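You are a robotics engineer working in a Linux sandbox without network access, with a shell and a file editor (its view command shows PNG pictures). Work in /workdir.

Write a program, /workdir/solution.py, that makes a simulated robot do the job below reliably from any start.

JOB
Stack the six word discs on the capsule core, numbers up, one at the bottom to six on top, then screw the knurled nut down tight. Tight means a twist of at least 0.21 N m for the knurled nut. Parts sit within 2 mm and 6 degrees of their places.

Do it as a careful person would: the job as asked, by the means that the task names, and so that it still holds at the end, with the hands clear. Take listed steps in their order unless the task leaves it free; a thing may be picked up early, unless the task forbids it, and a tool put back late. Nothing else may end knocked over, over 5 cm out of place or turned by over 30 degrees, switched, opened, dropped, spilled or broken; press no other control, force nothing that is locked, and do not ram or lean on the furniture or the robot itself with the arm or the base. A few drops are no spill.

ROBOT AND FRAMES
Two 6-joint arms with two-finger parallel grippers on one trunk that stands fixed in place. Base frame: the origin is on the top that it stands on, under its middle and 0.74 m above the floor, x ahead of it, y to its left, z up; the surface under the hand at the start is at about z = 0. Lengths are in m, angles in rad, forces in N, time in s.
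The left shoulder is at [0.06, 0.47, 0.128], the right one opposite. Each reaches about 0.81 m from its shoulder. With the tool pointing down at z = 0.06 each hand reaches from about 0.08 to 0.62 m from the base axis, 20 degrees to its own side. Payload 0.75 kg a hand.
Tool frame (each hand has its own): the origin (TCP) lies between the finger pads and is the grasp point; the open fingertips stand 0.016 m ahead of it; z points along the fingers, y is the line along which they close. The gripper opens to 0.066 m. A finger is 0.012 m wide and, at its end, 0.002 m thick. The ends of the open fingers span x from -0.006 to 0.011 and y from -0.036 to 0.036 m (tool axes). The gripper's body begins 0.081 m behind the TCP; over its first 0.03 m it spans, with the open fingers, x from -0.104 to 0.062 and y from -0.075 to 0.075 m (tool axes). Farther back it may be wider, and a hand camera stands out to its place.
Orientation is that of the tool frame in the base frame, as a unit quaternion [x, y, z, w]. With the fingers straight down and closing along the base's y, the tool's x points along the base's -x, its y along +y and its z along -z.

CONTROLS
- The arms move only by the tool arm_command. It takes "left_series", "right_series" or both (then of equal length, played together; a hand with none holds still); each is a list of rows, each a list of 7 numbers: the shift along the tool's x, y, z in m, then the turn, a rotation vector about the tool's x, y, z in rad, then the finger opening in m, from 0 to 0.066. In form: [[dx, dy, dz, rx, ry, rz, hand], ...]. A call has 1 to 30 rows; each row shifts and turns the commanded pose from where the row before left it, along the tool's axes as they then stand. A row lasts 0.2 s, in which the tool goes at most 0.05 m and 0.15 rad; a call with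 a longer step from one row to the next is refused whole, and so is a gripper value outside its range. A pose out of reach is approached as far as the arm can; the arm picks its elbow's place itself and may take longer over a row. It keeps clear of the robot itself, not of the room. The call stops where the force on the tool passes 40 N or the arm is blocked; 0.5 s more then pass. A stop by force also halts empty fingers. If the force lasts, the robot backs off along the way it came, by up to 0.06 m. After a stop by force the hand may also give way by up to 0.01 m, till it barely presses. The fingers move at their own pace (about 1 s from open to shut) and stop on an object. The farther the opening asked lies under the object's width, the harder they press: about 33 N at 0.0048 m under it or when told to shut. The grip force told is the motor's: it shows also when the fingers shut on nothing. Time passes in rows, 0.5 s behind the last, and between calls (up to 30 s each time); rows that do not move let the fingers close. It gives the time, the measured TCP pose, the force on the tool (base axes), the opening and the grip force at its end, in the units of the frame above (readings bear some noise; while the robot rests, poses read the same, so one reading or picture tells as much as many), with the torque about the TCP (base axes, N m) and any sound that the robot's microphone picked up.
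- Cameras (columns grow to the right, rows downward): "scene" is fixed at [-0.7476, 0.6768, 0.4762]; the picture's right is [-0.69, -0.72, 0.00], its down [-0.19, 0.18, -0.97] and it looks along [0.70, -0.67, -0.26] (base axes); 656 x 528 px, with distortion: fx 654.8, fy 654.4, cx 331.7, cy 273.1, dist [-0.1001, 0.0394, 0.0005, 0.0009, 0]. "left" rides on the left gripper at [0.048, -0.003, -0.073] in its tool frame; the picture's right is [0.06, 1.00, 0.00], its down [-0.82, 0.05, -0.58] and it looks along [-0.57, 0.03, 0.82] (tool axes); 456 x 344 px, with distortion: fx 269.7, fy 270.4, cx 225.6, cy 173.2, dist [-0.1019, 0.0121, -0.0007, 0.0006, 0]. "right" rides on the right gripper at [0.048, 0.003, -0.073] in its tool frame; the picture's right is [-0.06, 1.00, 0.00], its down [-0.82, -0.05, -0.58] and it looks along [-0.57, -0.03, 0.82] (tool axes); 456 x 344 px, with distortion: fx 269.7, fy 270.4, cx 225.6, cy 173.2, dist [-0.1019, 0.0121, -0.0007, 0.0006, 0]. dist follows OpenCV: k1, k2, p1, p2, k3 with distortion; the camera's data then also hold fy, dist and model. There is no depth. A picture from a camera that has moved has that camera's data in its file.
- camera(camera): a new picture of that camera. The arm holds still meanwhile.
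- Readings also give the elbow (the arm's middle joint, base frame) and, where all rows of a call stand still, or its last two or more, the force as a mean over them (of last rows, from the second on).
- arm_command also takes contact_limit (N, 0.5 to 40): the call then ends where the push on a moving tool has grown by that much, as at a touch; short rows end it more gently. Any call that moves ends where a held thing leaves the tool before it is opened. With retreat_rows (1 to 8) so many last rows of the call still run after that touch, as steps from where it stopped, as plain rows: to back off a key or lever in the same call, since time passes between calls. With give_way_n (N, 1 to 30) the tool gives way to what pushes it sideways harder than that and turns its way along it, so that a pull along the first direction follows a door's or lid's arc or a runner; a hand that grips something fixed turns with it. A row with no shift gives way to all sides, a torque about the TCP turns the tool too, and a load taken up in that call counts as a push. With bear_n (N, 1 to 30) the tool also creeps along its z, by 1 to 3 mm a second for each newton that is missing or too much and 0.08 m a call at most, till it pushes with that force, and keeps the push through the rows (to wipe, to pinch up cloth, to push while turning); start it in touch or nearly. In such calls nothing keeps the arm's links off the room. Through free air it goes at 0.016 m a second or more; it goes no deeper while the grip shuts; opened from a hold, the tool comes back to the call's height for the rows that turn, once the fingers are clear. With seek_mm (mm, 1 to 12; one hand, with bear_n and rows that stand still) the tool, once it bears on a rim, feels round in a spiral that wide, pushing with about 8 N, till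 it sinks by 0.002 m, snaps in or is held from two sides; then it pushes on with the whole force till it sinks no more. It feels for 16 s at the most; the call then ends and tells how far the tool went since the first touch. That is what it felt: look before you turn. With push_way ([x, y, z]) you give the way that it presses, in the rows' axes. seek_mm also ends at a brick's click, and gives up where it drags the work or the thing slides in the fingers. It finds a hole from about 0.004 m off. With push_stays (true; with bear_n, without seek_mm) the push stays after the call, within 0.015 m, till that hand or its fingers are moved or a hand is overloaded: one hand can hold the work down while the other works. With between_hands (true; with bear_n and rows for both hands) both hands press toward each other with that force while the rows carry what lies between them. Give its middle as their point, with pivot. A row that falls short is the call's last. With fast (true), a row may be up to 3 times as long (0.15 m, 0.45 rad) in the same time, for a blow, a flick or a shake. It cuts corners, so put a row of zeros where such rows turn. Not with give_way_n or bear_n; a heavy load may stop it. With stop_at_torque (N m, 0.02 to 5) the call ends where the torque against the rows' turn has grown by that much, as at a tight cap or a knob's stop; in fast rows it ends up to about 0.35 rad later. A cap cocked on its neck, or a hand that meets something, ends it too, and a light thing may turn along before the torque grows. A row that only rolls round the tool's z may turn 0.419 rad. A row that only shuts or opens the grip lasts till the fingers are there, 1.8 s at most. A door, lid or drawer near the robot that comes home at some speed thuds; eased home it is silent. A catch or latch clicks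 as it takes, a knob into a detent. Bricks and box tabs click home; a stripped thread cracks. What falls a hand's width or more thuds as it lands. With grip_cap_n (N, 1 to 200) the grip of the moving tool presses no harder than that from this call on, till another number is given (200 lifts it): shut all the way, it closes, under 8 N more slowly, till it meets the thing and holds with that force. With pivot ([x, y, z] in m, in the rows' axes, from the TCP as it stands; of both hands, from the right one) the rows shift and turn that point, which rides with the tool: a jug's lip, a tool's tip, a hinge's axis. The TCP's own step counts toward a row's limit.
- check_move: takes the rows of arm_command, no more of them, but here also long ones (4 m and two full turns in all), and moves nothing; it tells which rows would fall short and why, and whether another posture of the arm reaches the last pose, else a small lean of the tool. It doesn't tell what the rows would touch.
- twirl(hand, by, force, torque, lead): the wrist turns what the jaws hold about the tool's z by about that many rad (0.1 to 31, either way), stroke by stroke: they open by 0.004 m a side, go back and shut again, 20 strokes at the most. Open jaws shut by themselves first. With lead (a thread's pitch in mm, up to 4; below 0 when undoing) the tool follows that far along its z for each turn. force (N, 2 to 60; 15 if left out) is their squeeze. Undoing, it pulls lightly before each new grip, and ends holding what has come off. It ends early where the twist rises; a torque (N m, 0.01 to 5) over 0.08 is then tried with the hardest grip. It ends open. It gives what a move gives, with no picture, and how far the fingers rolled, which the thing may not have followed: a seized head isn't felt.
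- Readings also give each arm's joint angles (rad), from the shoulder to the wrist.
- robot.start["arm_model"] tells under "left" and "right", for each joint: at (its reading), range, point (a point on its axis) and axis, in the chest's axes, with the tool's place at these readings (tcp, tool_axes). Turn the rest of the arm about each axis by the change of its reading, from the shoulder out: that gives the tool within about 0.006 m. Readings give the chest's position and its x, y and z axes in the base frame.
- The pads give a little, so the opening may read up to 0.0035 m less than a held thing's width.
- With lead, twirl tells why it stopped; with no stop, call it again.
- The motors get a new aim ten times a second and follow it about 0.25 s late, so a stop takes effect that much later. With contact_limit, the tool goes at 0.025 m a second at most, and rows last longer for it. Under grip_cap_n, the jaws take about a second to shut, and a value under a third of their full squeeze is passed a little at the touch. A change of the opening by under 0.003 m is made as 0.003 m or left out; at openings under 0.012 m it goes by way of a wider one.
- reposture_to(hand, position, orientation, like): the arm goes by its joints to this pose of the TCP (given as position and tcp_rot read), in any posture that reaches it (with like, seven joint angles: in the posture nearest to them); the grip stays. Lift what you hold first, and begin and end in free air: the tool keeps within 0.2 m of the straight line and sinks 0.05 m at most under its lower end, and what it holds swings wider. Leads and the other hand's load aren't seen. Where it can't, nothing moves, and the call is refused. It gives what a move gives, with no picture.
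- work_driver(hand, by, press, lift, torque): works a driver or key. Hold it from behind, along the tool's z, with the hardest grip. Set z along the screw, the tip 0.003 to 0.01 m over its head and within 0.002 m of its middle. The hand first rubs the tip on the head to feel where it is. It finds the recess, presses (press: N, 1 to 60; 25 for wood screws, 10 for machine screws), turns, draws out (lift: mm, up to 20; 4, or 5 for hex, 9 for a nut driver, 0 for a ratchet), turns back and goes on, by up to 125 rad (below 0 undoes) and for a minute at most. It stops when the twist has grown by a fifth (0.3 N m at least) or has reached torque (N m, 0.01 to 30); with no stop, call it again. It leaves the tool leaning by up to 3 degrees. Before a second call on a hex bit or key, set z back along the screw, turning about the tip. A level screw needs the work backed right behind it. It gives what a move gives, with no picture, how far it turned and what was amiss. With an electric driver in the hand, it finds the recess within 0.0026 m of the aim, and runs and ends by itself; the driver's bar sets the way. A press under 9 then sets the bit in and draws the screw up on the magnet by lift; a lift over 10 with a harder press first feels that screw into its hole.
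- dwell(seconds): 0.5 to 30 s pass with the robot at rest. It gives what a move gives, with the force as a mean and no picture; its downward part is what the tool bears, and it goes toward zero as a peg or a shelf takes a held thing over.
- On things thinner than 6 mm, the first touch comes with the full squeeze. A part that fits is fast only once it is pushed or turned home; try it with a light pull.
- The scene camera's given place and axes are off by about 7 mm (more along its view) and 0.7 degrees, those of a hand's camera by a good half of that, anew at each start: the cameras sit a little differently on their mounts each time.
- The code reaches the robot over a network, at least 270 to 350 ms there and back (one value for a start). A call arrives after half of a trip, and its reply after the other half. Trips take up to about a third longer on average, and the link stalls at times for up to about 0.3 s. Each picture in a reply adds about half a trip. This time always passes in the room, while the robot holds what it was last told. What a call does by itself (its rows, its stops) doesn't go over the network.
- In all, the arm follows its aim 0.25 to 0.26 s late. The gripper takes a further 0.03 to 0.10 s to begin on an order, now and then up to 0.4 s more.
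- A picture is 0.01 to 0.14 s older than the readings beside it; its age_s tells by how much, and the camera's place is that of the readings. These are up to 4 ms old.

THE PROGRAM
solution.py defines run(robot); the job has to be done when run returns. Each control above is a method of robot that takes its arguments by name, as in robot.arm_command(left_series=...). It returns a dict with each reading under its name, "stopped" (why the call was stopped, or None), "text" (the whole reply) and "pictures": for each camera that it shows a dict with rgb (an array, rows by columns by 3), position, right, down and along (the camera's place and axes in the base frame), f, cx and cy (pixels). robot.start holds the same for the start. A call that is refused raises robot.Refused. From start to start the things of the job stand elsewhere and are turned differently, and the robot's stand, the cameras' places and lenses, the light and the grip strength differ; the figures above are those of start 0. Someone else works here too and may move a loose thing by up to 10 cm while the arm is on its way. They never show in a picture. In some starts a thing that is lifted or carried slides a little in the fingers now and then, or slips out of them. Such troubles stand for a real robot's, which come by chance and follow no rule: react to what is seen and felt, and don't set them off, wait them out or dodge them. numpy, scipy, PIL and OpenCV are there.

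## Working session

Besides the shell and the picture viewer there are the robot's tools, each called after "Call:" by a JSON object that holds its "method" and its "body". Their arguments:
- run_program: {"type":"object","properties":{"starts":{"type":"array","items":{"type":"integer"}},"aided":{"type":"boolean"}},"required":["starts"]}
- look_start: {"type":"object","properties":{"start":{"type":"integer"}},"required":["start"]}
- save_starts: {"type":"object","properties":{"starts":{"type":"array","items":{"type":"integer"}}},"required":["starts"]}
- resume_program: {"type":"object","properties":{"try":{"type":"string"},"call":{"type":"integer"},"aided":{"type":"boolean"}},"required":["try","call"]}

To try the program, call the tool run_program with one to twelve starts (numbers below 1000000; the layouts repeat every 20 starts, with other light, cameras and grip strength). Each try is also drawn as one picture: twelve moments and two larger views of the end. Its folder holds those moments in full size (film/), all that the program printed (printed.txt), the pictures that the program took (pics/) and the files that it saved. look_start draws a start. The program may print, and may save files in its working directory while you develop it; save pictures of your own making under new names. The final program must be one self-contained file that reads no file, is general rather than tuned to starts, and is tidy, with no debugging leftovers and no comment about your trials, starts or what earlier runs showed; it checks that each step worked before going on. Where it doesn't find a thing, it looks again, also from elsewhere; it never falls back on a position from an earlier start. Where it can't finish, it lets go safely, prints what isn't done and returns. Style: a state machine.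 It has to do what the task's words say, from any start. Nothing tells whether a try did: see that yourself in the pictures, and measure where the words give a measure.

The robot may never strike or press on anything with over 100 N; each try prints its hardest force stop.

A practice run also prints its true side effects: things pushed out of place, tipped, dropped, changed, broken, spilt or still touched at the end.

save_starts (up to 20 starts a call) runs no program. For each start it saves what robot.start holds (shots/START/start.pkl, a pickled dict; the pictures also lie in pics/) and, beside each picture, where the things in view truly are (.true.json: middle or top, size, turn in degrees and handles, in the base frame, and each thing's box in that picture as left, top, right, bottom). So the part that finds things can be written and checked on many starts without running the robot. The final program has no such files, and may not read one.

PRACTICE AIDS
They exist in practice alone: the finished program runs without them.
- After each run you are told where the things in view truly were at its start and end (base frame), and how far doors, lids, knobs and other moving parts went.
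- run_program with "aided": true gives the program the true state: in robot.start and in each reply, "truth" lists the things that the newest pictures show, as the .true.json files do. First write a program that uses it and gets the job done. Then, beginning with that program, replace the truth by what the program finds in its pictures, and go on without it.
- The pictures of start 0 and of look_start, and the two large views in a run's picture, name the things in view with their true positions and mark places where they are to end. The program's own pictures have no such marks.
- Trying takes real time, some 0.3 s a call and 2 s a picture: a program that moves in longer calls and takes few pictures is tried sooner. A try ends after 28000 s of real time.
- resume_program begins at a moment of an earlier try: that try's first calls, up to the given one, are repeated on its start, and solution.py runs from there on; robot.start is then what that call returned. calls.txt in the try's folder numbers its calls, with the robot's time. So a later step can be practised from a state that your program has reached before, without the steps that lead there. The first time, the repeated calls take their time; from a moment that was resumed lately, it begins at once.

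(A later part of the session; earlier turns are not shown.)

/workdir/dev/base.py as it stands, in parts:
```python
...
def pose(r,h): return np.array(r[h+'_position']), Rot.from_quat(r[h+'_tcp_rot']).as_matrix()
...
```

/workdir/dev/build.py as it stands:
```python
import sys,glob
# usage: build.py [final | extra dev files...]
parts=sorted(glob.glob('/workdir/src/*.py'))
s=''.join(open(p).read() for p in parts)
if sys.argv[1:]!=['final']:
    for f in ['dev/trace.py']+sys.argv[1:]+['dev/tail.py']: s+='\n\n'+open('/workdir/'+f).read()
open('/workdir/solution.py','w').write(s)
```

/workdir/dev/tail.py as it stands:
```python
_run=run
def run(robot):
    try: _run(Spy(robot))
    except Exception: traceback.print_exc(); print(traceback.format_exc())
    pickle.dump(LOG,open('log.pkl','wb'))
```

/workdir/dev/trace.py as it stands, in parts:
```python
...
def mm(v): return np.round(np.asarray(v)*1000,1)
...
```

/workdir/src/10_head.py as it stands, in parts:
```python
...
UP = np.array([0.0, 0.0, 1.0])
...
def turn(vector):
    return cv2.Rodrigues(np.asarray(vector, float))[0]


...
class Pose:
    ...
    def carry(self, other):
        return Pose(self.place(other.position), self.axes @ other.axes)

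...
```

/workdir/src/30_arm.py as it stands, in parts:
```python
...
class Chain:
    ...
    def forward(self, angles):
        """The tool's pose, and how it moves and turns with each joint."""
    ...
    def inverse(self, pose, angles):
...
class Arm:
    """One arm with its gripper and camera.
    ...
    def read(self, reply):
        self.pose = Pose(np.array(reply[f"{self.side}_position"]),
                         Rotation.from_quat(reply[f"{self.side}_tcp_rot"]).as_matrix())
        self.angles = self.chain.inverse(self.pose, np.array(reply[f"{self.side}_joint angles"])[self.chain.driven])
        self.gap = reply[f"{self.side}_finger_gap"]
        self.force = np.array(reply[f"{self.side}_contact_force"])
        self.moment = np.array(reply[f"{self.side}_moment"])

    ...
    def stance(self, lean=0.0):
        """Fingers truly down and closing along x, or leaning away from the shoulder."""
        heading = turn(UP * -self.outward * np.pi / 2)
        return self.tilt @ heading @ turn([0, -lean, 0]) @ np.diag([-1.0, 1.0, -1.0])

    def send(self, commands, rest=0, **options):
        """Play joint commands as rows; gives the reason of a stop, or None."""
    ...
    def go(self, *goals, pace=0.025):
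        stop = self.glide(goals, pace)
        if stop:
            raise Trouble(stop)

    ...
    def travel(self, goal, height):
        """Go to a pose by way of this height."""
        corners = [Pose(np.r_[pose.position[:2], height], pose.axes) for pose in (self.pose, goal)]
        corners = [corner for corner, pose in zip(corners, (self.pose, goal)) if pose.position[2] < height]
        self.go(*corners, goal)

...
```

Call:
{"method": "run_program", "body": {"starts": [21,30], "aided": true}}

```text
start 21: the program ran to its end; ended at 185 s after 130 calls; force stops 0; side effects: none; picture: runs/006_start21/film.png
truly, at the start (base frame, m): word disc middle [0.22, 0.176, 0.019], turned -85.0 degrees; word disc middle [0.267, 0.105, 0.019], turned -103.0 degrees; word disc middle [0.231, 0.234, 0.019], turned -94.0 degrees; word disc middle [0.29, 0.223, 0.019], turned -121.0 degrees; word disc middle [0.208, 0.117, 0.019], turned -76.0 degrees; word disc middle [0.279, 0.164, 0.019], turned -112.0 degrees; knurled nut middle [0.269, -0.144, 0.007], turned 97.0 degrees; capsule core middle [0.285, -0.05, 0.028], turned -90.0 degrees; capsule leaflet middle [0.519, -0.158, 0.133], turned -82.0 degrees; disc stand middle [0.249, 0.17, 0.01], turned -101.0 degrees
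truly, at the end (base frame, m): word disc middle [0.22, 0.176, 0.019], turned -85.0 degrees; word disc middle [0.267, 0.105, 0.019], turned -103.0 degrees; word disc middle [0.231, 0.234, 0.019], turned -94.0 degrees; word disc middle [0.29, 0.223, 0.019], turned -121.0 degrees; word disc middle [0.208, 0.117, 0.019], turned -76.0 degrees; word disc middle [0.279, 0.164, 0.019], turned -112.0 degrees; knurled nut middle [0.269, -0.144, 0.007], turned 97.0 degrees; capsule core middle [0.285, -0.05, 0.028], turned -90.0 degrees; disc stand middle [0.249, 0.17, 0.01], turned -101.0 degrees; capsule leaflet middle [0.519, -0.158, 0.133], turned -82.0 degrees; boxed capsule kit middle [0.573, -0.517, 0.066], turned -89.0 degrees; boxed capsule kit middle [0.577, -0.52, 0.022], turned -90.0 degrees
.5  92.9] err [ 1.3  2.1 -0.1] [ 0.6 -0.5 -0.2] F [  4.3 -12.6  -0.3] gap 66.0
   [106] l -> [234.4 -79.5  92.9] err [-2.  -0.8  1.1] [-0.4  0.6 -0.2] F [ 1.7 -2.1 -2.5] gap 66.0
   [107] l -> [234.4 -79.5  92.9] err [-0.5 -2.6 -0.2] [-0.4 -0.4 -0.5] F [-4.2 11.9 -1.5] gap 66.0
   [108] l -> [234.4 -79.5  92.9] err [ 0.1  1.8 -0.3] [ 0.4  0.1 -0.2] F [  5.6 -15.1  -0.7] gap 66.0
   [109] l -> [234.4 -79.5  92.9] err [-0.2 -1.2  1.5] [-0.2  0.1 -0.2] F [-2.6  6.6 -0.5] gap 66.0
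step [-2.4 -0.   1.3]
   [110] l -> [217.6 -90.   91.3] err [-1.5  2.  -1.2] [ 0.6 -0.1 -0.1] F [-2.8 12.  -1.5] gap 66.0
   [111] l -> [217.6 -90.   91.3] err [2.2 0.2 0.5] [-0.4  0.3  0.5] F [-3.5 12.2 -0.7] gap 66.0
   [112] l -> [217.6 -90.   91.3] err [ 0.2 -1.  -0.1] [-0.2 -0.5  0. ] F [-0.3  2.   0. ] gap 66.0
   [113] l -> [217.6 -90.   91.3] err [-0.2  1.  -0.4] [0.4 0.4 0.4] F [-3.8  8.7 -0.6] gap 66.0
   [114] l -> [217.6 -90.   91.3] err [-0.3 -0.4 -0.9] [ 0.2 -0.3 -0.1] F [  4.4 -12.1  -0.5] gap 66.0
   [115] l -> [217.6 -90.   91.3] err [-0.3 -0.4  1.8] [-0.7  0.3  0.4] F [  3.8 -16.1   0.6] gap 66.0
step [-2.6  0.8  0.9]
   [116] l -> [217.4 -89.2  90.9] err [-0.7  0.8 -2.1] [ 0.7 -0.1  0.1] F [-3.7 12.5 -1.9] gap 66.0
   [117] l -> [217.4 -89.2  90.9] err [ 0.3 -1.3  0.3] [-0.6  0.1  0.4] F [  4.6 -15.3   0.1] gap 66.0
   [118] l -> [217.4 -89.2  90.9] err [ 0.3  1.5 -0.3] [0.6 0.  0.2] F [-3.3 12.8 -1.2] gap 66.0
   [119] l -> [217.4 -89.2  90.9] err [-0.8 -0.5  0.6] [-0.6  0.1  0.2] F [  3.7 -15.9   0. ] gap 66.0
   [120] l -> [217.4 -89.2  90.9] err [-0.5  0.6 -0.2] [ 0.4 -0.2  0.1] F [-3.3 12.9 -1.7] gap 66.0
   [121] l -> [217.4 -89.2  90.9] err [ 1.  -0.3  0.5] [-0.1  0.3  0.6] F [  2.6 -11.   -0.4] gap 66.0
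step [ 5.6 -9.5 -5.3]
   [122] l -> [225.6 -99.5  84.7] err [ 2.3 -0.  -1.2] [ 0.2 -0.2 -0.1] F [-4.6 13.4 -2. ] gap 66.0
   [123] l -> [225.6 -99.5  84.7] err [-2.3 -1.1  0.6] [-0.  -0.4 -0.8] F [  4.9 -16.8   1.1] gap 66.0
   [124] l -> [225.6 -99.5  84.7] err [1.1 0.1 1. ] [-0.5  0.4  0.5] F [  2.6 -10.6  -0.3] gap 66.0
   [125] l -> [225.6 -99.5  84.7] err [-1.5  0.7 -0.9] [ 0.4 -0.2  0. ] F [-3.7 12.  -1.4] gap 66.0
   [126] l -> [225.6 -99.5  84.7] err [ 0.2  0.8 -0.2] [0.5 0.4 0.4] F [-3.4  9.6 -1.1] gap 66.0
   [127] l -> [225.6 -99.5  84.7] err [-2.4 -0.4  0.8] [-0.3  0.3  0.3] F [  4.7 -14.2   0.3] gap 66.0
creep [0.  0.  0.4]
   [129] l -> [223.2 -99.9  65.9] err [ 1.6  0.2 -0.9] [-0.4 -0.   0.5] F [-1.6  2.1  1.6] gap 66.0
creep [-0.1  1.4 -4.6]

start 30: the program ran to its end; ended at 174 s after 130 calls; force stops 0; side effects: none; picture: runs/006_start30/film.png
truly, at the start (base frame, m): word disc middle [0.149, 0.109, 0.019], turned -58.0 degrees; word disc middle [0.223, 0.067, 0.019], turned -76.0 degrees; word disc middle [0.133, 0.166, 0.019], turned -67.0 degrees; word disc middle [0.19, 0.183, 0.019], turned -94.0 degrees; word disc middle [0.166, 0.051, 0.019], turned -49.0 degrees; word disc middle [0.207, 0.125, 0.019], turned -85.0 degrees; knurled nut middle [0.241, -0.335, 0.007], turned -27.0 degrees; capsule leaflet middle [0.429, -0.099, 0.133], turned -99.0 degrees; capsule core middle [0.235, -0.05, 0.028], turned -90.0 degrees; disc stand middle [0.178, 0.117, 0.01], turned -74.0 degrees
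truly, at the end (base frame, m): word disc middle [0.149, 0.109, 0.019], turned -58.0 degrees; word disc middle [0.223, 0.067, 0.019], turned -76.0 degrees; word disc middle [0.133, 0.166, 0.019], turned -67.0 degrees; word disc middle [0.19, 0.183, 0.019], turned -94.0 degrees; word disc middle [0.166, 0.051, 0.019], turned -49.0 degrees; word disc middle [0.207, 0.125, 0.019], turned -85.0 degrees; knurled nut middle [0.241, -0.335, 0.007], turned -27.0 degrees; capsule core middle [0.235, -0.05, 0.028], turned -90.0 degrees; capsule leaflet middle [0.429, -0.099, 0.133], turned -99.0 degrees; disc stand middle [0.178, 0.117, 0.01], turned -74.0 degrees; boxed capsule kit middle [0.532, -0.643, 0.022], turned -88.0 degrees
.5  92.9] err [-1.1 -0.  -0.4] [ 0.3 -0.3 -0.2] F [-2.7 11.1 -1.2] gap 66.0
   [106] l -> [234.4 -79.5  92.9] err [-1.2  0.2 -0.1] [-0.   0.2 -0. ] F [  4.6 -14.8   1.2] gap 66.0
   [107] l -> [234.4 -79.5  92.9] err [-0.  -0.6  0.4] [-0.3  0.2  0.1] F [-3.  11.2 -0.7] gap 66.0
   [108] l -> [234.4 -79.5  92.9] err [ 0.7  0.7 -0.6] [ 0.5  0.  -0. ] F [-4.1 11.8 -1.9] gap 66.0
   [109] l -> [234.4 -79.5  92.9] err [ 1.1  0.2 -0.6] [ 0.2 -0.2  0. ] F [  4.2 -12.    0.2] gap 66.0
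step [-2.4 -0.   1.3]
   [110] l -> [217.6 -90.   91.3] err [-2.2  0.9  0.7] [-0.1  0.1  0.3] F [-3.3 11.8 -1.6] gap 66.0
   [111] l -> [217.6 -90.   91.3] err [2.5 0.  0.2] [ 0.2 -0.  -0.1] F [-4.  13.4 -1.8] gap 66.0
   [112] l -> [217.6 -90.   91.3] err [-0.6 -1.   0.5] [-0.3 -0.2 -0.5] F [  4.4 -15.4   1.4] gap 66.0
   [113] l -> [217.6 -90.   91.3] err [ 0.1  0.7 -0.1] [ 0.4 -0.1  0.2] F [-3.2 12.4 -1.5] gap 66.0
   [114] l -> [217.6 -90.   91.3] err [-1.3 -0.4 -0.2] [-0.7  0.5  0.5] F [ 3.5 -9.  -1.3] gap 66.0
   [115] l -> [217.6 -90.   91.3] err [ 1.3  0.2 -0.3] [ 0.5 -0.2 -0.2] F [-3.5 11.5 -1.6] gap 66.0
step [-2.6  0.8  0.9]
   [116] l -> [217.4 -89.2  90.9] err [-1.5 -1.7 -0.2] [-0.2 -0.1 -0.3] F [  5.  -15.9   0.2] gap 66.0
   [117] l -> [217.4 -89.2  90.9] err [-0.8  1.7 -0.7] [ 0.2  0.1 -0.3] F [ 2.3 -8.2 -1.7] gap 66.0
   [118] l -> [217.4 -89.2  90.9] err [0.8 0.  0.3] [0.2 0.2 0.3] F [-3.6 13.2 -2.4] gap 66.0
   [119] l -> [217.4 -89.2  90.9] err [-0.2 -1.4  0.6] [-0.3  0.2  0.3] F [  4.8 -16.5   1.1] gap 66.0
   [120] l -> [217.4 -89.2  90.9] err [ 0.6 -0.1 -0.2] [-0.2 -0.1  0.5] F [  4.8 -15.6   0. ] gap 66.0
   [121] l -> [217.4 -89.2  90.9] err [ 0.7  0.6 -0.9] [ 0.1 -0.3 -0.5] F [-3.4 12.6 -2.4] gap 66.0
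step [ 5.6 -9.5 -5.3]
   [122] l -> [225.6 -99.5  84.7] err [-0.5  0.5  1. ] [ 0.1  0.2 -0.2] F [-3.7 13.  -2.6] gap 66.0
   [123] l -> [225.6 -99.5  84.7] err [ 0.7  0.6 -3.4] [ 0.5 -0.2 -0.2] F [-3.9  9.9  0.3] gap 66.0
   [124] l -> [225.6 -99.5  84.7] err [-1.2 -1.6  3.6] [-0.8 -0.  -0.1] F [  6.1 -17.3   0.8] gap 66.0
   [125] l -> [225.6 -99.5  84.7] err [2.  0.2 0.9] [-0.  -0.3 -0.1] F [-3.1  9.1 -0.7] gap 66.0
   [126] l -> [225.6 -99.5  84.7] err [-2.8  1.5 -3.6] [ 0.6  0.3 -0.3] F [ 1.3 -2.   2.4] gap 66.0
   [127] l -> [225.6 -99.5  84.7] err [ 0.2 -0.8  5.5] [-0.2  0.3 -0. ] F [ 2.9 -9.1 -0.4] gap 66.0
creep [ 0.4 -0.4  0.4]
   [129] l -> [ 226.2 -100.7   70.6] err [ 0.6  0.9 -3.5] [ 0.3 -0.  -0.1] F [ 1.1 -1.8  2.8] gap 66.0
creep [-0.1 -0.1 -0.8]
```

```bash
cd /workdir && cat > dev/p2.py <<'E'
def run(robot):
    arms=[Arm(robot,s) for s in('left','right')]
    for a in arms: a.go(Pose(np.array([0.24,0.38*a.outward,0.22]),a.stance()))
    a=arms[0]
    a.travel(Pose(np.array([0.25,0.05,0.11]),a.stance()),0.12)
    a.send([],rest=5)
    c0=a.command.copy(); q0=a.angles.copy(); out=[]
    size=np.array([1.5,4,3,2.5,2.5,2.5])*1e-3
    def step(c,tag):
        a.send([c]); q1=a.angles.copy(); f1=a.force; a.send([],rest=1); q2=a.angles.copy(); a.send([],rest=4)
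        print(tag,'cmd',mm(c-c0),'q',mm(q1-q0),'+',mm(q2-q1),'+',mm(a.angles-q2))
    for k in list(range(1,11))+list(range(9,-1,-1))+list(range(1,11)): step(c0+size*k,k)
    for k in (0,10,0,10,3,10,3): step(c0+size*k,k)
E
python dev/build.py dev/p2.py
```

```text
(no output)
```

Call:
{"method": "run_program", "body": {"starts": [21], "aided": true}}

```text
start 21: the program ran to its end; ended at 159 s after 115 calls; force stops 0; side effects: none; picture: runs/007_start21/film.png
truly, at the start (base frame, m): word disc middle [0.22, 0.176, 0.019], turned -85.0 degrees; word disc middle [0.267, 0.105, 0.019], turned -103.0 degrees; word disc middle [0.231, 0.234, 0.019], turned -94.0 degrees; word disc middle [0.29, 0.223, 0.019], turned -121.0 degrees; word disc middle [0.208, 0.117, 0.019], turned -76.0 degrees; word disc middle [0.279, 0.164, 0.019], turned -112.0 degrees; knurled nut middle [0.269, -0.144, 0.007], turned 97.0 degrees; capsule core middle [0.285, -0.05, 0.028], turned -90.0 degrees; capsule leaflet middle [0.519, -0.158, 0.133], turned -82.0 degrees; disc stand middle [0.249, 0.17, 0.01], turned -101.0 degrees
truly, at the end (base frame, m): word disc middle [0.22, 0.176, 0.019], turned -85.0 degrees; word disc middle [0.267, 0.105, 0.019], turned -103.0 degrees; word disc middle [0.231, 0.234, 0.019], turned -94.0 degrees; word disc middle [0.29, 0.223, 0.019], turned -121.0 degrees; word disc middle [0.208, 0.117, 0.019], turned -76.0 degrees; word disc middle [0.279, 0.164, 0.019], turned -112.0 degrees; knurled nut middle [0.269, -0.144, 0.007], turned 97.0 degrees; capsule core middle [0.285, -0.05, 0.028], turned -90.0 degrees; disc stand middle [0.249, 0.17, 0.01], turned -101.0 degrees; capsule leaflet middle [0.519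, -0.158, 0.133], turned -82.0 degrees; boxed capsule kit middle [0.573, -0.517, 0.066], turned -89.0 degrees; boxed capsule kit middle [0.577, -0.52, 0.022], turned -90.0 degrees
6.3  3. ] + [ 0.1 -0.8 -0.2 -0.7 -0.9  0.3] + [-0.6 -1.5  1.6  1.2 -2.7  1.9]
0 cmd [0. 0. 0. 0. 0. 0.] q [ 6.2 31.   1.1 -0.   6.5  3.5] + [-0.6 -1.7  1.3  1.1 -2.2 -0.9] + [-0.1  0.1 -2.6 -2.7  1.4  0.6]
1 cmd [1.5 4.  3.  2.5 2.5 2.5] q [ 5.2 28.5  0.1  3.5  2.3  1.6] + [-0.1 -0.5  0.1 -0.   0.4 -0.1] + [-0.1 -0.5  0.1 -0.   0.4 -0.1]
2 cmd [3. 8. 6. 5. 5. 5.] q [ 4.2 27.5  0.   4.9  7.   0.2] + [-0.  -0.1 -0.2  0.   0.3 -0. ] + [-0.1 -0.4  0.3  0.1  0.1  2.7]
3 cmd [ 4.5 12.   9.   7.5  7.5  7.5] q [ 3.7 27.1  0.5  7.6  8.2  1.8] + [-0.1 -0.2  0.7 -0.  -0.5 -0.1] + [ 0.5 -1.3  2.7  0.  -1.5  0.5]
4 cmd [ 6. 16. 12. 10. 10. 10.] q [ 4.4 25.9  8.9 10.5  8.5 -1. ] + [ 0.  -0.6  1.4  0.  -0.7  0. ] + [-0.3 -0.7  1.9  0.1 -1.1  2.5]
5 cmd [ 7.5 20.  15.  12.5 12.5 12.5] q [ 4.7 25.9 13.4 11.2 10.3 10.4] + [ 0.  -0.6  1.4  0.  -0.7  0. ] + [ 0.2 -0.7  1.8  0.  -1.1  0.2]
6 cmd [ 9. 24. 18. 15. 15. 15.] q [ 5.2 24.7 22.5 15.7 13.6  9.7] + [-0.2  0.9 -1.   0.7  2.  -0.4] + [ 0.2 -0.   0.4  0.  -0.4  0.2]
7 cmd [10.5 28.  21.  17.5 17.5 17.5] q [11.6 25.3 25.5 15.8 14.3 17.5] + [ 0.5  1.2 -1.1 -1.2  2.4 -0.6] + [ 0.  -0.4  1.7  0.  -1.3  0. ]
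8 cmd [12. 32. 24. 20. 20. 20.] q [13.  29.4 26.9 16.6 21.5 15.9] + [ 0.2 -0.   0.4  0.  -0.4  0.2] + [-0.   0.1  0.2  0.  -0.3 -0. ]
9 cmd [13.5 36.  27.  22.5 22.5 22.5] q [13.7 34.2 25.4 20.9 23.  18.3] + [-0.7 -0.7  1.8  1.8 -1.8 -1.2] + [ 0.5  1.3 -0.9 -1.1  2.2  0.8]
10 cmd [15. 40. 30. 25. 25. 25.] q [14.  36.  31.  19.4 22.7 17.5] + [-0.8  0.6  0.5  2.6  0.  -1.5] + [ 0.4  1.8 -1.7  0.8  1.8  0.2]
0 cmd [0. 0. 0. 0. 0. 0.] q [ 0.4 23.8 11.9  0.6  4.8  3.2] + [-0.3  0.6 -3.5 -0.   2.8 -0.3] + [ 0.2 -0.8 -1.5 -0.7  0.5  0.4]
10 cmd [15. 40. 30. 25. 25. 25.] q [12.6 39.4 24.  23.1 24.8 16.6] + [-0.1  4.2 -1.9  2.3  3.2 -0.6] + [ 0.2 -0.4  2.1  0.  -1.7  0.2]
0 cmd [0. 0. 0. 0. 0. 0.] q [-0.2 17.2 25.5  4.2 -3.7 -5.3] + [-0.4 -0.8 -0.2 -0.7 -0.9 -0.2] + [ 0.1  1.3 -3.8  0.   2.5  0. ]
10 cmd [15. 40. 30. 25. 25. 25.] q [12.8 36.3 35.9 18.7 15.6 19.3] + [ 0.3  0.9  1.1  0.8 -0.2  0.1] + [-0.2  0.5  0.7  0.7  0.6 -0.4]
3 cmd [ 4.5 12.   9.   7.5  7.5  7.5] q [ 4.8 34.1 29.6 10.1  5.5  6.5] + [ 1.1 -1.9 -0.4 -2.3 -3.3 -1.1] + [-1.  -0.1 -1.6  1.8  1.  -1.5]
10 cmd [15. 40. 30. 25. 25. 25.] q [17.1 44.5 27.4 21.6 27.8 20. ] + [0.4 1.2 0.1 1.7 2.4 2.8] + [-0.3 -1.1  1.7  1.1 -3.1 -0.6]
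3 cmd [ 4.5 12.   9.   7.5  7.5  7.5] q [ 7.9 43.6 10.5  9.9 19.6  9.7] + [ 0.7 -0.5 -2.2 -1.4 -1.   1.1] + [-0.9 -0.7 -1.   1.8  1.  -1.4]
```

```bash
cd /workdir && cat runs/007_start21/printed.txt; head -30 runs/007_start21/calls.txt; head -40 runs/006_start21/printed.txt
```

```text
1 cmd [1.5 4.  3.  2.5 2.5 2.5] q [-0.1  1.5  5.9  0.3 -1.1 -0.1] + [ 0.1 -0.2  1.3 -0.  -1.1  0.1] + [ 1.1  2.4 -2.4 -1.2  2.6 -0.1]
2 cmd [3. 8. 6. 5. 5. 5.] q [ 1.1  4.   7.9  4.4 -0.7  0. ] + [-0.3  4.5  0.5  1.   3.1 -0.6] + [-0.4  1.1 -1.1  0.7  1.8 -0.6]
3 cmd [ 4.5 12.   9.   7.5  7.5  7.5] q [ 2.9 10.4 10.4  5.3  9.3  1.6] + [ 0.1 -0.3  0.9  0.  -0.6  0.1] + [-0.3  1.5 -1.4  0.7  1.7 -0.5]
4 cmd [ 6. 16. 12. 10. 10. 10.] q [ 4.8 12.3 17.9  6.2  1.8  3.3] + [ 0.  -1.   3.3  0.  -2.3  0. ] + [ 0.5  1.4 -0.7 -1.2  1.9  0.8]
5 cmd [ 7.5 20.  15.  12.5 12.5 12.5] q [ 5.6 16.3 20.3 10.8  6.7  7.2] + [ 1.5  0.8  1.6  0.8 -0.5 -0.1] + [ 0.1 -0.1  1.3  0.  -1.1  0.1]
6 cmd [ 9. 24. 18. 15. 15. 15.] q [ 7.4 20.6 24.1 12.6  8.5  7.1] + [ 1.3  1.7 -2.  -1.   2.9  3. ] + [ 0.1 -0.2  1.1  0.  -0.8  0.1]
7 cmd [10.5 28.  21.  17.5 17.5 17.5] q [ 8.8 25.7 23.1 16.8 13.9 14.5] + [ 0.3  1.5  1.7 -0.4  1.3  0.4] + [ 0.2 -0.2  1.1 -0.1 -0.8 -2.7]
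8 cmd [12. 32. 24. 20. 20. 20.] q [12.1 28.6 26.2 16.1 16.8 15.2] + [-0.1  0.7  0.   0.7  1.1 -0.3] + [ 0.8  0.1  1.  -1.8 -0.3  1.3]
9 cmd [13.5 36.  27.  22.5 22.5 22.5] q [12.1 29.9 31.6 23.9 17.9 17.3] + [ 0.7  0.5  0.2 -1.8 -0.   1.2] + [-0.9  1.2 -0.8  0.7  1.5 -1.1]
10 cmd [15. 40. 30. 25. 25. 25.] q [14.4 37.4 31.9 21.4 19.6 18.8] + [ 0.1 -0.2  1.   0.  -0.8  0.1] + [ 0.1 -0.2  1.   0.  -0.8  0.1]
9 cmd [13.5 36.  27.  22.5 22.5 22.5] q [14.5 37.5 33.2 21.9 24.5 20.2] + [-1.1  0.9 -1.1  1.7 -0.6 -3. ] + [-0.   0.1  0.2  0.  -0.3 -0. ]
8 cmd [12. 32. 24. 20. 20. 20.] q [12.5 38.9 29.6 22.8 24.1 18. ] + [ 0.1 -0.5  0.3 -0.7 -1.7  0.3] + [-0.2  0.6 -1.8 -0.   1.1 -0.2]
7 cmd [10.5 28.  21.  17.5 17.5 17.5] q [12.1 38.4 29.1 21.6 16.9 17.9] + [-0.1  0.2 -1.1 -0.   0.8 -0.1] + [-0.2  0.6 -1.8 -0.   1.1 -0.2]
6 cmd [ 9. 24. 18. 15. 15. 15.] q [12.4 37.5 28.  11.5 16.4 15.2] + [-0.8  0.  -0.8  1.8  0.  -1.3] + [-0.   0.4 -1.7 -0.   1.3 -0. ]
5 cmd [ 7.5 20.  15.  12.5 12.5 12.5] q [11.7 36.9 25.4 10.3 11.5 14.8] + [ 0.3 -0.8  0.4 -0.8 -1.6 -0.9] + [-0.6  0.8 -2.4 -0.1  1.6 -0.6]
4 cmd [ 6. 16. 12. 10. 10. 10.] q [11.2 36.8 21.5  8.7 11.8 13.4] + [ 0.4 -1.9  1.9 -1.5 -3.7  0.8] + [-0.   0.3 -1.9 -0.   1.6 -0. ]
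3 cmd [ 4.5 12.   9.   7.5  7.5  7.5] q [ 5.7 36.  12.4  9.2 12.7 10.5] + [ 0.3 -0.8  0.2 -0.7 -1.2  0.5] + [ 0.3 -1.4  0.1  1.2 -1.3 -0.1]
2 cmd [3. 8. 6. 5. 5. 5.] q [ 6.5 33.4 12.2  6.8  9.8  4.9] + [-0.   0.2 -2.5 -0.7  0.4  0.1] + [-1.1 -0.5 -1.3  1.8  1.1 -1.6]
1 cmd [1.5 4.  3.  2.5 2.5 2.5] q [ 6.3 32.7  5.2  2.2  6.3  3. ] + [ 0.1 -0.8 -0.2 -0.7 -0.9  0.3] + [-0.6 -1.5  1.6  1.2 -2.7  1.9]
0 cmd [0. 0. 0. 0. 0. 0.] q [ 6.2 31.   1.1 -0.   6.5  3.5] + [-0.6 -1.7  1.3  1.1 -2.2 -0.9] + [-0.1  0.1 -2.6 -2.7  1.4  0.6]
1 cmd [1.5 4.  3.  2.5 2.5 2.5] q [ 5.2 28.5  0.1  3.5  2.3  1.6] + [-0.1 -0.5  0.1 -0.   0.4 -0.1] + [-0.1 -0.5  0.1 -0.   0.4 -0.1]
2 cmd [3. 8. 6. 5. 5. 5.] q [ 4.2 27.5  0.   4.9  7.   0.2] + [-0.  -0.1 -0.2  0.   0.3 -0. ] + [-0.1 -0.4  0.3  0.1  0.1  2.7]
3 cmd [ 4.5 12.   9.   7.5  7.5  7.5] q [ 3.7 27.1  0.5  7.6  8.2  1.8] + [-0.1 -0.2  0.7 -0.  -0.5 -0.1] + [ 0.5 -1.3  2.7  0.  -1.5  0.5]
4 cmd [ 6. 16. 12. 10. 10. 10.] q [ 4.4 25.9  8.9 10.5  8.5 -1. ] + [ 0.  -0.6  1.4  0.  -0.7  0. ] + [-0.3 -0.7  1.9  0.1 -1.1  2.5]
5 cmd [ 7.5 20.  15.  12.5 12.5 12.5] q [ 4.7 25.9 13.4 11.2 10.3 10.4] + [ 0.  -0.6  1.4  0.  -0.7  0. ] + [ 0.2 -0.7  1.8  0.  -1.1  0.2]
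6 cmd [ 9. 24. 18. 15. 15. 15.] q [ 5.2 24.7 22.5 15.7 13.6  9.7] + [-0.2  0.9 -1.   0.7  2.  -0.4] + [ 0.2 -0.   0.4  0.  -0.4  0.2]
7 cmd [10.5 28.  21.  17.5 17.5 17.5] q [11.6 25.3 25.5 15.8 14.3 17.5] + [ 0.5  1.2 -1.1 -1.2  2.4 -0.6] + [ 0.  -0.4  1.7  0.  -1.3  0. ]
8 cmd [12. 32. 24. 20. 20. 20.] q [13.  29.4 26.9 16.6 21.5 15.9] + [ 0.2 -0.   0.4  0.  -0.4  0.2] + [-0.   0.1  0.2  0.  -0.3 -0. ]
9 cmd [13.5 36.  27.  22.5 22.5 22.5] q [13.7 34.2 25.4 20.9 23.  18.3] + [-0.7 -0.7  1.8  1.8 -1.8 -1.2] + [ 0.5  1.3 -0.9 -1.1  2.2  0.8]
10 cmd [15. 40. 30. 25. 25. 25.] q [14.  36.  31.  19.4 22.7 17.5] + [-0.8  0.6  0.5  2.6  0.  -1.5] + [ 0.4  1.8 -1.7  0.8  1.8  0.2]
0 cmd [0. 0. 0. 0. 0. 0.] q [ 0.4 23.8 11.9  0.6  4.8  3.2] + [-0.3  0.6 -3.5 -0.   2.8 -0.3] + [ 0.2 -0.8 -1.5 -0.7  0.5  0.4]
10 cmd [15. 40. 30. 25. 25. 25.] q [12.6 39.4 24.  23.1 24.8 16.6] + [-0.1  4.2 -1.9  2.3  3.2 -0.6] + [ 0.2 -0.4  2.1  0.  -1.7  0.2]
0 cmd [0. 0. 0. 0. 0. 0.] q [-0.2 17.2 25.5  4.2 -3.7 -5.3] + [-0.4 -0.8 -0.2 -0.7 -0.9 -0.2] + [ 0.1  1.3 -3.8  0.   2.5  0. ]
10 cmd [15. 40. 30. 25. 25. 25.] q [12.8 36.3 35.9 18.7 15.6 19.3] + [ 0.3  0.9  1.1  0.8 -0.2  0.1] + [-0.2  0.5  0.7  0.7  0.6 -0.4]
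3 cmd [ 4.5 12.   9.   7.5  7.5  7.5] q [ 4.8 34.1 29.6 10.1  5.5  6.5] + [ 1.1 -1.9 -0.4 -2.3 -3.3 -1.1] + [-1.  -0.1 -1.6  1.8  1.  -1.5]
10 cmd [15. 40. 30. 25. 25. 25.] q [17.1 44.5 27.4 21.6 27.8 20. ] + [0.4 1.2 0.1 1.7 2.4 2.8] + [-0.3 -1.1  1.7  1.1 -3.1 -0.6]
3 cmd [ 4.5 12.   9.   7.5  7.5  7.5] q [ 7.9 43.6 10.5  9.9 19.6  9.7] + [ 0.7 -0.5 -2.2 -1.4 -1.   1.1] + [-0.9 -0.7 -1.   1.8  1.  -1.4]
1 3.8 s arm_command
2 7.8 s arm_command
3 12.2 s arm_command
4 14.1 s arm_command
5 15.2 s arm_command
6 16.3 s arm_command
7 18.0 s arm_command
8 19.1 s arm_command
9 20.2 s arm_command
10 21.9 s arm_command
11 23.0 s arm_command
12 24.1 s arm_command
13 25.8 s arm_command
14 26.9 s arm_command
15 28.1 s arm_command
16 29.8 s arm_command
17 30.9 s arm_command
18 32.0 s arm_command
19 33.7 s arm_command
20 34.8 s arm_command
21 35.9 s arm_command
22 37.6 s arm_command
23 38.6 s arm_command
24 39.7 s arm_command
25 41.4 s arm_command
26 42.5 s arm_command
27 43.6 s arm_command
28 45.3 s arm_command
29 46.5 s arm_command
30 47.6 s arm_command
   [1] l -> [240. 380. 220.] err [ 1.2  0.1 -1.3] [ 0.  -0.2  0.1] F [ 4.1 -2.8  2.9] gap 66.0
   [2] r -> [ 240. -380.  220.] err [-0.9 -1.2 -3.1] [0.2 0.1 0. ] F [3.2 2.1 1.6] gap 66.0
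   [3] l -> [250. 100.  90.] err [ 0.1  0.7 -1.6] [ 0.6 -0.2 -0.3] F [ 0.2 -0.6  3.6] gap 66.0
step [ 1.  -1.1  5.1]
   [4] l -> [251.   98.9  95.1] err [-0.9  1.4 -0.9] [0.4 0.2 0.4] F [ 0.9 -0.9 -4.6] gap 66.0
   [5] l -> [251.   98.9  95.1] err [ 0.7 -0.4  1.1] [-0.3  0.2 -0. ] F [ 0.4  0.  -3.3] gap 66.0
   [6] l -> [251.   98.9  95.1] err [0.4 0.1 0.3] [ 0.1 -0.2 -0.8] F [ 0.3 -1.1  3.4] gap 66.0
   [7] l -> [251.   98.9  95.1] err [-0.9 -0.3 -0.3] [0.  0.  0.5] F [-0.7  0.4  1. ] gap 66.0
   [8] l -> [251.   98.9  95.1] err [ 0.1  0.3 -0.3] [-0.1  0.2 -0. ] F [-0.1  0.4  2.6] gap 66.0
   [9] l -> [251.   98.9  95.1] err [ 0.7 -0.  -0.7] [ 0.  -0.5 -0.6] F [ 0.8 -0.3  1.7] gap 66.0
step [ 0.2 -1.1  0.7]
   [10] l -> [250.2  98.9  90.7] err [-0.4 -0.7  2.3] [-0.   0.2  0.5] F [ 0.6 -0.2  2.1] gap 66.0
   [11] l -> [250.2  98.9  90.7] err [-0.4 -0.3 -0.1] [-0.2  0.3 -0. ] F [ 0.  -0.6  3. ] gap 66.0
   [12] l -> [250.2  98.9  90.7] err [ 0.2 -0.1 -0.6] [ 0.  -0.2 -0.6] F [-0.2  0.9  2. ] gap 66.0
   [13] l -> [250.2  98.9  90.7] err [ 0.5  2.3 -2.1] [ 0.6 -0.2 -0. ] F [ 1.7 -2.1  1.9] gap 66.0
   [14] l -> [250.2  98.9  90.7] err [-1.6  0.1 -1.1] [0.1 0.6 0.5] F [ 0.6 -0.3 -3.3] gap 66.0
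   [15] l -> [250.2  98.9  90.7] err [-0.3 -0.1  1. ] [ 0.1 -0.1  0.2] F [ 1.  -0.9 -4. ] gap 66.0
step [ 2.6  1.9 -1.4]
   [16] l -> [252.6 101.9  88.6] err [1.6 0.7 1.3] [ 0.  -0.5 -0.3] F [ 4.2 -6.2 -0.7] gap 66.0
   [17] l -> [252.6 101.9  88.6] err [-1.3 -0.5 -1.7] [-0.2  0.4 -0.2] F [-1.   1.4  1.4] gap 66.0
   [18] l -> [252.6 101.9  88.6] err [0.5 1.  0.3] [ 0.2 -0.2  0.2] F [ 0.7 -0.3 -4.3] gap 66.0
   [19] l -> [252.6 101.9  88.6] err [-0.   0.7  0.4] [0.2 0.1 0.4] F [-3.3  4.8 -0.8] gap 66.0
   [20] l -> [252.6 101.9  88.6] err [-0.7 -0.6 -1.7] [-0.2  0.2  0.2] F [ 0.4 -0.9  2.8] gap 66.0
   [21] l -> [252.6 101.9  88.6] err [1.4 1.1 1.4] [ 0.3  0.  -0.3] F [-1.  -0.1 -4.6] gap 66.0
step [-10.1  -5.    0.3]
   [22] l -> [239.9  95.   90.3] err [ 0.  -2.2  0.9] [-0.3 -0.5  0.2] F [ 0.4 -0.6 -3.1] gap 66.0
   [23] l -> [239.9  95.   90.3] err [-0.4  1.2 -0.4] [-0.2  0.3 -0. ] F [ 2.3 -5.3 -1.1] gap 66.0
   [24] l -> [239.9  95.   90.3] err [-0.1  0.1  0.8] [ 0.2 -0.2 -0. ] F [-3.2  5.7 -0.6] gap 66.0
   [25] l -> [239.9  95.   90.3] err [-0.8 -1.3 -1.9] [-0.   0.2  0.3] F [0.1 0.6 1.8] gap 66.0
   [26] l -> [239.9  95.   90.3] err [-0.2 -0.9 -0.2] [-0.2  0.1 -0.1] F [ 2.6 -5.8 -1.6] gap 66.0
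   [27] l -> [239.9  95.   90.3] err [1.5 1.4 0.6] [-0.1 -0.2 -0.2] F [ 3.2 -7.2 -1.3] gap 66.0
step [-4.7 -0.4 -2.5]
   [28] l -> [245.3  99.6  87.5] err [ 0.4 -0.9  0.3] [-0.   0.2  0.3] F [-0.5  0.   1.8] gap 66.0
   [29] l -> [245.3  99.6  87.5] err [-1.1  0.2  0.7] [-0.2  0.2  0.2] F [ 5. -8.  0.] gap 66.0
   [30] l -> [245.3  99.6  87.5] err [ 1.6 -1.1 -0.3] [-0.2 -0.2 -0. ] F [-2.7  5.6 -1.8] gap 66.0
   [31] l -> [245.3  99.6  87.5] err [-1.5  1.1  0.9] [ 0.4 -0.1 -0.4] F [ 4.5 -7.5 -1.3] gap 66.0
   [32] l -> [245.3  99.6  87.5] err [-0.4  1.6 -2.1] [0.4 0.2 0.2] F [-2.   3.7  1.7] gap 66.0
   [33] l -> [245.3  99.6  87.5] err [-0.1 -2.4  0.6] [-0.5  0.2 -0. ] F [ 1.1 -0.5 -4.5] gap 66.0
step [-1.5 -1.1 -0.6]
   [34] l -> [248.5  98.9  89.4] err [ 1.5  1.5 -0.7] [ 0.1 -0.2  0.2] F [-2.8  5.  -1.3] gap 66.0
```

```bash
cd /workdir && cat > dev/k2.py <<'E'
import pickle,numpy as np,sys
np.set_printoptions(precision=1,suppress=True,linewidth=200)
L=pickle.load(open('runs/007_start21/log.pkl','rb'))
C=[x for x in L if x[0]=='arm_command']
J=[0,1,3,4,5,6]
q0=np.array(C[3][2]['left_joint angles'])[J];p0=np.array(C[3][2]['left_position'])
for i in range(4,len(C),3):
    print((i-4)//3,*[np.round((np.array(C[i+k][2]['left_joint angles'])[J]-q0)*1000).astype(int) for k in range(3)],*[(np.array(C[i+k][2]['left_position'])-p0)*1000 for k in range(3)],len(C[i][1]['left_series']))
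print(C[-3][2]['text'])
E
python dev/k2.py
```

```text
0 [ 0  1  7  0 -1  0] [0 1 7 0 0 0] [0 1 7 0 0 0] [-0.6  1.3 -2.4] [-0.7  1.4 -2.7] [-0.9  1.2 -3.1] 1
1 [0 3 8 6 0 0] [0 8 8 6 4 0] [0 8 8 6 4 0] [-2.1  1.4 -4.1] [-2.5  2.2 -6.3] [-2.5  2.3 -6.5] 1
2 [ 2 10 12  6  9  2] [ 2 10 12  6  9  2] [ 2 10 12  6  9  2] [-4.2  3.6 -7.7] [-4.3  3.7 -7.8] [-4.3  3.7 -8.1] 1
3 [ 4 10 19  6  2  4] [ 4 10 21  6  2  4] [ 6 12 22  6  2  4] [ -5.4   3.8 -10.7] [ -5.6   4.2 -11.2] [ -5.7   4.4 -11.6] 1
4 [ 6 15 22 12  6  9] [ 7 15 22 11  6 11] [ 7 17 22 11  6 11] [ -7.3   4.9 -13.1] [ -8.2   4.9 -13.9] [ -8.3   5.  -14.2] 1
5 [ 7 21 22 11 11 11] [ 7 22 22 11 11 11] [ 9 22 24 11 11 11] [ -9.    5.9 -16.1] [ -9.4   5.8 -16.3] [ -9.5   5.9 -16.5] 1
6 [ 9 24 26 18 13 14] [ 9 26 26 18 14 14] [ 9 28 26 16 16 14] [-10.7   6.2 -18. ] [-11.1   6.9 -19.1] [-11.2   7.  -19.3] 1
7 [11 28 26 16 18 18] [11 29 26 16 18 18] [11 29 28 16 18 18] [-12.6   7.1 -20.1] [-12.8   7.3 -20.4] [-12.9   7.5 -20.7] 1
8 [11 29 33 23 18 20] [11 29 33 23 18 20] [11 29 33 21 18 20] [-14.7   8.2 -22.1] [-14.7   8.3 -22.4] [-14.5   8.5 -22.7] 1
9 [14 36 33 21 20 21] [14 36 33 21 20 21] [14 36 35 21 20 21] [-15.5   8.7 -25.5] [-15.6   8.8 -25.7] [-15.7   8.9 -25.9] 1
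10 [14 36 33 23 25 21] [13 38 33 23 23 20] [13 38 33 23 23 20] [-16.2   9.9 -25.8] [-15.9   9.6 -25.9] [-15.9   9.6 -26. ] 1
11 [13 38 33 23 23 20] [11 38 31 23 23 20] [11 38 31 23 23 20] [-15.1   9.2 -25.5] [-14.9   9.  -25.4] [-14.7   8.8 -25.2] 1
12 [11 38 29 21 18 20] [11 38 29 21 18 20] [11 38 29 21 18 20] [-14.1   7.9 -25.3] [-14.    7.8 -25.1] [-13.8   7.6 -24.9] 1
13 [11 38 28 12 18 18] [11 36 28 12 18 18] [11 36 28 12 16 18] [-12.2   8.2 -24.6] [-12.1   8.  -24.4] [-12.    7.8 -24.1] 1
14 [11 36 26 11 11 18] [11 36 26 11 11 18] [11 36 26 11 11 18] [-11.    6.8 -23.7] [-10.9   6.6 -23.5] [-10.5   6.4 -23.2] 1
15 [11 35 22  7 11 18] [11 35 22  7 11 18] [11 35 21  7 11 18] [-10.1   6.  -22.6] [ -9.9   5.8 -22.3] [ -9.8   5.6 -21.9] 1
16 [ 6 35 15  9 11 13] [ 6 35 14  9 11 13] [ 6 33 14  9 11 13] [ -6.9   4.7 -19.8] [ -6.8   4.5 -19.5] [ -7.    4.1 -18.9] 1
17 [ 6 33 14  7 11  6] [ 6 33 12  7 11  6] [ 6 31 10  7 11  6] [ -6.5   4.1 -18.6] [ -6.1   3.6 -18. ] [ -5.9   3.5 -17.4] 1
18 [ 6 31  8  2  6  6] [ 6 31  7  2  4  6] [ 6 29  7  2  4  6] [ -4.5   2.  -16.4] [ -4.3   1.8 -16. ] [ -4.2   1.7 -15.8] 1
19 [ 6 29  3  0  6  6] [ 6 29  1  0  6  6] [ 6 28  1 -1  6  6] [ -3.6   1.1 -14.5] [ -3.5   1.  -14.1] [ -2.8   0.8 -13.4] 1
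20 [ 4 28  1  4  2  4] [ 4 28  1  4  2  4] [ 4 26  1  4  2  4] [ -3.3  -0.1 -13.1] [ -3.3   0.  -12.9] [ -3.3   0.1 -12.7] 1
21 [ 4 26  1  6  6  4] [ 4 26  3  6  6  4] [ 4 26  3  6  6  4] [ -3.5   0.8 -12.6] [ -3.5   0.8 -12.5] [ -3.5   0.9 -12.4] 1
22 [ 4 26  3  7  7  2] [ 4 26  3  7  7  2] [ 4 24  5  7  7  2] [ -3.9   1.  -12.5] [ -3.9   1.1 -12.6] [ -4.3   1.4 -12.8] 1
23 [ 4 24 10 11  7  2] [ 4 24 12 11  7  2] [ 4 24 12 11  7  2] [ -5.7   2.8 -14.3] [ -5.8   3.  -14.4] [ -5.8   3.3 -14.6] 1
24 [ 4 24 14 11  9 11] [ 4 24 15 11  9 11] [ 4 24 15 11  9 11] [ -6.6   4.2 -15.5] [ -6.7   4.4 -15.6] [ -6.9   4.6 -15.8] 1
25 [ 4 24 22 16 14 11] [ 4 24 22 16 14 11] [ 4 24 22 16 14 11] [ -8.9   6.7 -17.4] [ -9.    6.8 -17.5] [ -9.1   6.8 -17.6] 1
26 [11 24 26 16 14 18] [11 24 28 16 14 18] [11 24 28 16 14 18] [-12.    6.5 -18.5] [-12.1   6.7 -18.7] [-12.2   6.9 -19. ] 1
27 [13 29 28 16 21 20] [13 29 28 16 21 20] [13 29 28 16 21 20] [-13.5   8.  -20.6] [-13.6   8.  -20.7] [-13.6   8.  -20.8] 1
28 [13 33 28 21 21 20] [13 33 28 21 21 20] [13 33 28 21 21 20] [-14.6   7.6 -22.3] [-14.7   7.7 -22.5] [-14.8   7.9 -22.8] 1
29 [13 36 31 21 23 20] [13 36 31 21 23 20] [13 36 33 21 23 20] [-15.1   9.2 -24.6] [-15.3   9.3 -25. ] [-15.6   9.1 -25.3] 1
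30 [ 0 24 12  0  7  6] [-1 22 10  0  6  6] [-1 22 10  0  6  6] [ -2.3   4.4 -14.2] [ -2.    4.1 -13.5] [ -1.8   3.8 -12.7] 1
31 [13 38 24 23 25 18] [13 42 24 25 27 18] [13 42 26 25 27 18] [-14.6   7.8 -24.2] [-15.1   7.9 -25.5] [-15.3   8.1 -25.9] 1
32 [-1 17 26  4 -3 -3] [-1 17 24  4 -3 -5] [-1 15 24  4 -3 -5] [ -3.5   6.  -15.1] [ -3.1   5.9 -14.7] [ -2.9   5.4 -14.2] 1
33 [13 35 38 19 14 21] [13 36 38 19 16 21] [13 36 38 19 16 21] [-14.5   9.5 -26.2] [-14.9   9.7 -26.9] [-15.1  10.  -27.3] 1
34 [ 6 33 29  9  6  9] [ 6 31 29  7  4  7] [ 6 31 29  7  4  7] [ -8.1   8.  -23.7] [ -7.8   7.2 -22.8] [ -7.6   7.  -22.3] 1
35 [16 43 29 23 28 23] [16 45 28 23 30 23] [16 45 28 25 30 23] [-16.9   8.8 -27.3] [-17.6   9.1 -27.8] [-17.6   8.9 -27.8] 1
36 [ 7 43 12  9 20 11] [ 7 42 10  9 18 11] [ 7 42  8  9 18 11] [ -8.4   5.3 -22.6] [ -8.1   4.5 -21.8] [ -8.    4.4 -21.2] 1
time: 155.6
left_position: [0.242, 0.0569, 0.0847]
left_tcp_rot: [0.704, 0.709, 0.015, -0.04]
left_contact_force: [1.3, -2.0, -2.8]
left_moment: [0.12, 0.12, 0.03]
left_finger_gap: 0.066
left_grasp_force: 0.1
left_joint angles: [1.155, 0.443, 0.0, 1.433, 0.0, 1.353, -0.41]
left_elbow: [0.1338, 0.3032, 0.374]
right_position: [0.2368, -0.3829, 0.2169]
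right_tcp_rot: [0.707, -0.707, -0.002, 0.001]
right_contact_force: [-0.4, 0.1, -0.1]
right_moment: [0.02, -0.03, 0.0]
right_finger_gap: 0.066
right_grasp_force: 0.0
right_joint angles: [0.454, -0.536, 0.0, 2.105, 0.003, 1.576, -1.119]
right_elbow: [-0.032, -0.5151, 0.4161]
left joints allow a turn about the tool's z of: [2.618, -3.316]
chest position: [0.0001, -0.0002, 0.1281]
chest axes: [[1.0, 0.0, 0.0], [0.0, 1.0, 0.0], [0.0, 0.0, 1.0]]
```

```bash
cd /workdir && cat > dev/k3.py <<'E'
import pickle,numpy as np,sys
exec(''.join(open(f'src/{f}').read() for f in('10_head.py','20_vision.py','30_arm.py')))
np.set_printoptions(precision=2,suppress=True,linewidth=200)
L=pickle.load(open('runs/007_start21/log.pkl','rb'));st=L[0][1]
class R: start=st
a=Arm(R,'left');aim=a.pose;c=a.angles
C=[x for x in L if x[0]=='arm_command'];X=[];Y=[]
for i,(n,k,r,_) in enumerate(C):
    if 'left_series' not in k: continue
    for row in k['left_series']: aim=aim.carry(Pose(np.array(row[:3]),turn(row[3:6])))
    a.read(r);c=a.chain.inverse(aim,a.angles);q=np.array(r['left_joint angles'])[a.chain.driven]
    tau=a.chain.forward(a.angles)[1].T@np.r_[a.force,a.moment]
    if i>3 and (i-4)%3==2: print((i-4)//3,np.round((c-q)*1000).astype(int),tau);X.append((c-q)*1000);Y.append(tau)
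X=np.array(X);Y=np.array(Y)
for j in range(6):
    p=np.polyfit(Y[:,j],X[:,j],1);print(j,p,np.std(X[:,j]),np.std(X[:,j]-np.polyval(p,Y[:,j])))
E
python dev/k3.py
```

```text
0 [ 0  1  2 10 -1  0] [-0.11 -0.08  0.55 -0.05  0.36 -0.01]
1 [ 2 -2  4  7 -2  2] [-0.46 -0.02  0.73 -0.13  0.46  0.03]
2 [ 1  0  3  9 -5  3] [ 0.07 -0.74  0.14  0.02  0.34 -0.04]
3 [-1  2 -4 12  5  3] [-0.35 -0.9  -0.76 -0.21 -0.01 -0.04]
4 [-1  1 -1  9  3 -1] [-0.07 -0.32  0.24 -0.    0.33 -0.01]
5 [-1  0  0 12  1  1] [-0.16 -0.51 -0.37 -0.07 -0.   -0.03]
6 [ 0 -2  1  9 -2  1] [-0.06 -0.25  0.26  0.04  0.25  0.01]
7 [ 0  1  2 12 -1 -1] [-0.31 -1.17 -0.36 -0.16  0.19 -0.03]
8 [1 5 0 9 1 0] [ 0.08 -0.82 -0.22  0.09  0.3  -0.03]
9 [ 0  2  1 12  2  1] [ 0.08 -0.48  0.41 -0.    0.46 -0.03]
10 [-1 -4  0  7 -4  0] [ 0.24 -0.39 -0.22  0.04  0.11 -0.01]
11 [ 0 -8 -1  5 -6 -3] [0.2  0.37 1.26 0.09 0.78 0.02]
12 [ -2 -12  -2   4  -4  -5] [-0.    0.68  0.83  0.08  0.38  0.01]
13 [ -3 -14  -4  11  -4  -6] [-0.03  0.9   0.42 -0.01 -0.07 -0.  ]
14 [ -5 -18  -5   9  -2  -8] [ 0.27  0.5  -0.12  0.21 -0.27  0.  ]
15 [ -6 -21  -3  11  -4 -11] [-0.24  1.08  0.28 -0.05 -0.2   0.02]
16 [ -3 -23   1   6  -7  -8] [ 0.77  0.72  0.1   0.31 -0.21  0.01]
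17 [ -4 -25   2   6  -9  -4] [ 0.46  1.42  0.9   0.24 -0.01  0.01]
18 [ -6 -27   2   8  -5  -6] [ 0.35  1.07  0.17  0.23 -0.29  0.02]
19 [ -7 -30   5   9  -9  -9] [-0.12  0.81 -0.65 -0.02 -0.79  0.01]
20 [ -4 -24   8   6  -3  -4] [-0.24 -0.2  -1.62 -0.13 -1.04  0.  ]
21 [ -2 -20   9   7  -4  -2] [-0.05  0.26 -0.07 -0.08 -0.31 -0.02]
22 [ -1 -14  10   8  -3   3] [-0.01 -0.04 -1.07 -0.1  -0.8  -0.03]
23 [  1 -10   6   7   0   5] [-0.07 -0.6  -1.27 -0.09 -0.69 -0.04]
24 [ 2 -6  6  9  0 -1] [ 0.13 -0.36 -0.9   0.1  -0.6  -0.  ]
25 [ 4 -2  2  7 -2  1] [-0.06 -0.1  -0.09 -0.04 -0.1   0.  ]
26 [-2  2 -1  9  0 -3] [-0.   -0.75 -1.    0.07 -0.35  0.03]
27 [-2  1  2 12 -4 -3] [-0.16 -0.42  0.61 -0.04  0.55  0.03]
28 [-1  1  5  9 -2  0] [-0.17 -0.39  0.11 -0.16  0.17 -0.03]
29 [ 1  2  3 12 -1  2] [-0.39 -0.68 -0.51 -0.19 -0.04 -0.02]
30 [  0 -24  -4   8  -9  -9] [ 0.28  1.3   0.35  0.17 -0.27  0.01]
31 [ 1 -4 10  8 -5  4] [-0.35 -0.79 -0.36 -0.23  0.08 -0.04]
32 [  0 -17 -18   4   0   2] [-0.03  1.19  0.09  0.08 -0.4   0.03]
33 [ 1  2 -2 14  6  1] [-0.15 -0.51 -0.44 -0.11 -0.15 -0.02]
34 [ -3 -21 -14   8   0  -2] [-0.12  0.84 -0.57  0.03 -0.75  0.03]
35 [-2 -7  8  8 -8 -1] [ 0.14  0.26  1.64  0.02  1.03 -0.01]
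36 [ -4 -32   7   6 -14  -6] [ 0.16  1.39  0.33  0.15 -0.38  0.04]
0 [-2.43 -1.22] 2.3947532129853086 2.318880899307073
1 [-12.77  -8.5 ] 11.0020915737624 5.769499449665049
2 [-0.93  1.24] 5.720415682774783 5.685371842519894
3 [-7.58  8.61] 2.333263764658883 2.1169442979463766
4 [-0.   -2.55] 4.013399761929547 4.013399760666678
5 [-106.32   -2.27] 4.024214508522764 3.272449670216493
```

```bash
cd /workdir && cat > dev/p3.py <<'E'
def run(robot):
    rng=np.random.default_rng(0)
    arms=[Arm(robot,s) for s in('left','right')]
    for a in arms: a.go(Pose(np.array([0.24,0.38*a.outward,0.22]),a.stance()))
    a=arms[0]
    def nudge(d,rows=1):
        aim=a.chain.forward(a.command)[0]
        a.send([a.chain.inverse(Pose(aim.position+d*(k+1)/rows,aim.axes),a.command) for k in range(rows)])
    for base,lean in (([0.285,0.05,0.09],0),([0.235,-0.1,0.09],0.15)):
        R=a.stance(lean); p=np.array(base)
        for mode in 'BC':
          for k in range(6):
            a.go(Pose(p+[0,.03,.03],R))
            a.go(Pose(p+[0,0,.02],R),Pose(p+[0,0,.012],R),pace=.008)
            t=p+np.r_[rng.normal(size=2)*.0015,0]; E=[]
            for s in range(8):
                e=a.pose.position-t; E.append(mm(e))
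                if mode=='B': nudge(-e*[1,1,0]-UP*.002)
                else: nudge(-e*[1,1,0]-UP*(.002 if s>4 else 0.0005),2)
            print(mode,*E,mm(a.pose.position-t))
E
python dev/build.py dev/p3.py
```

```text
(no output)
```

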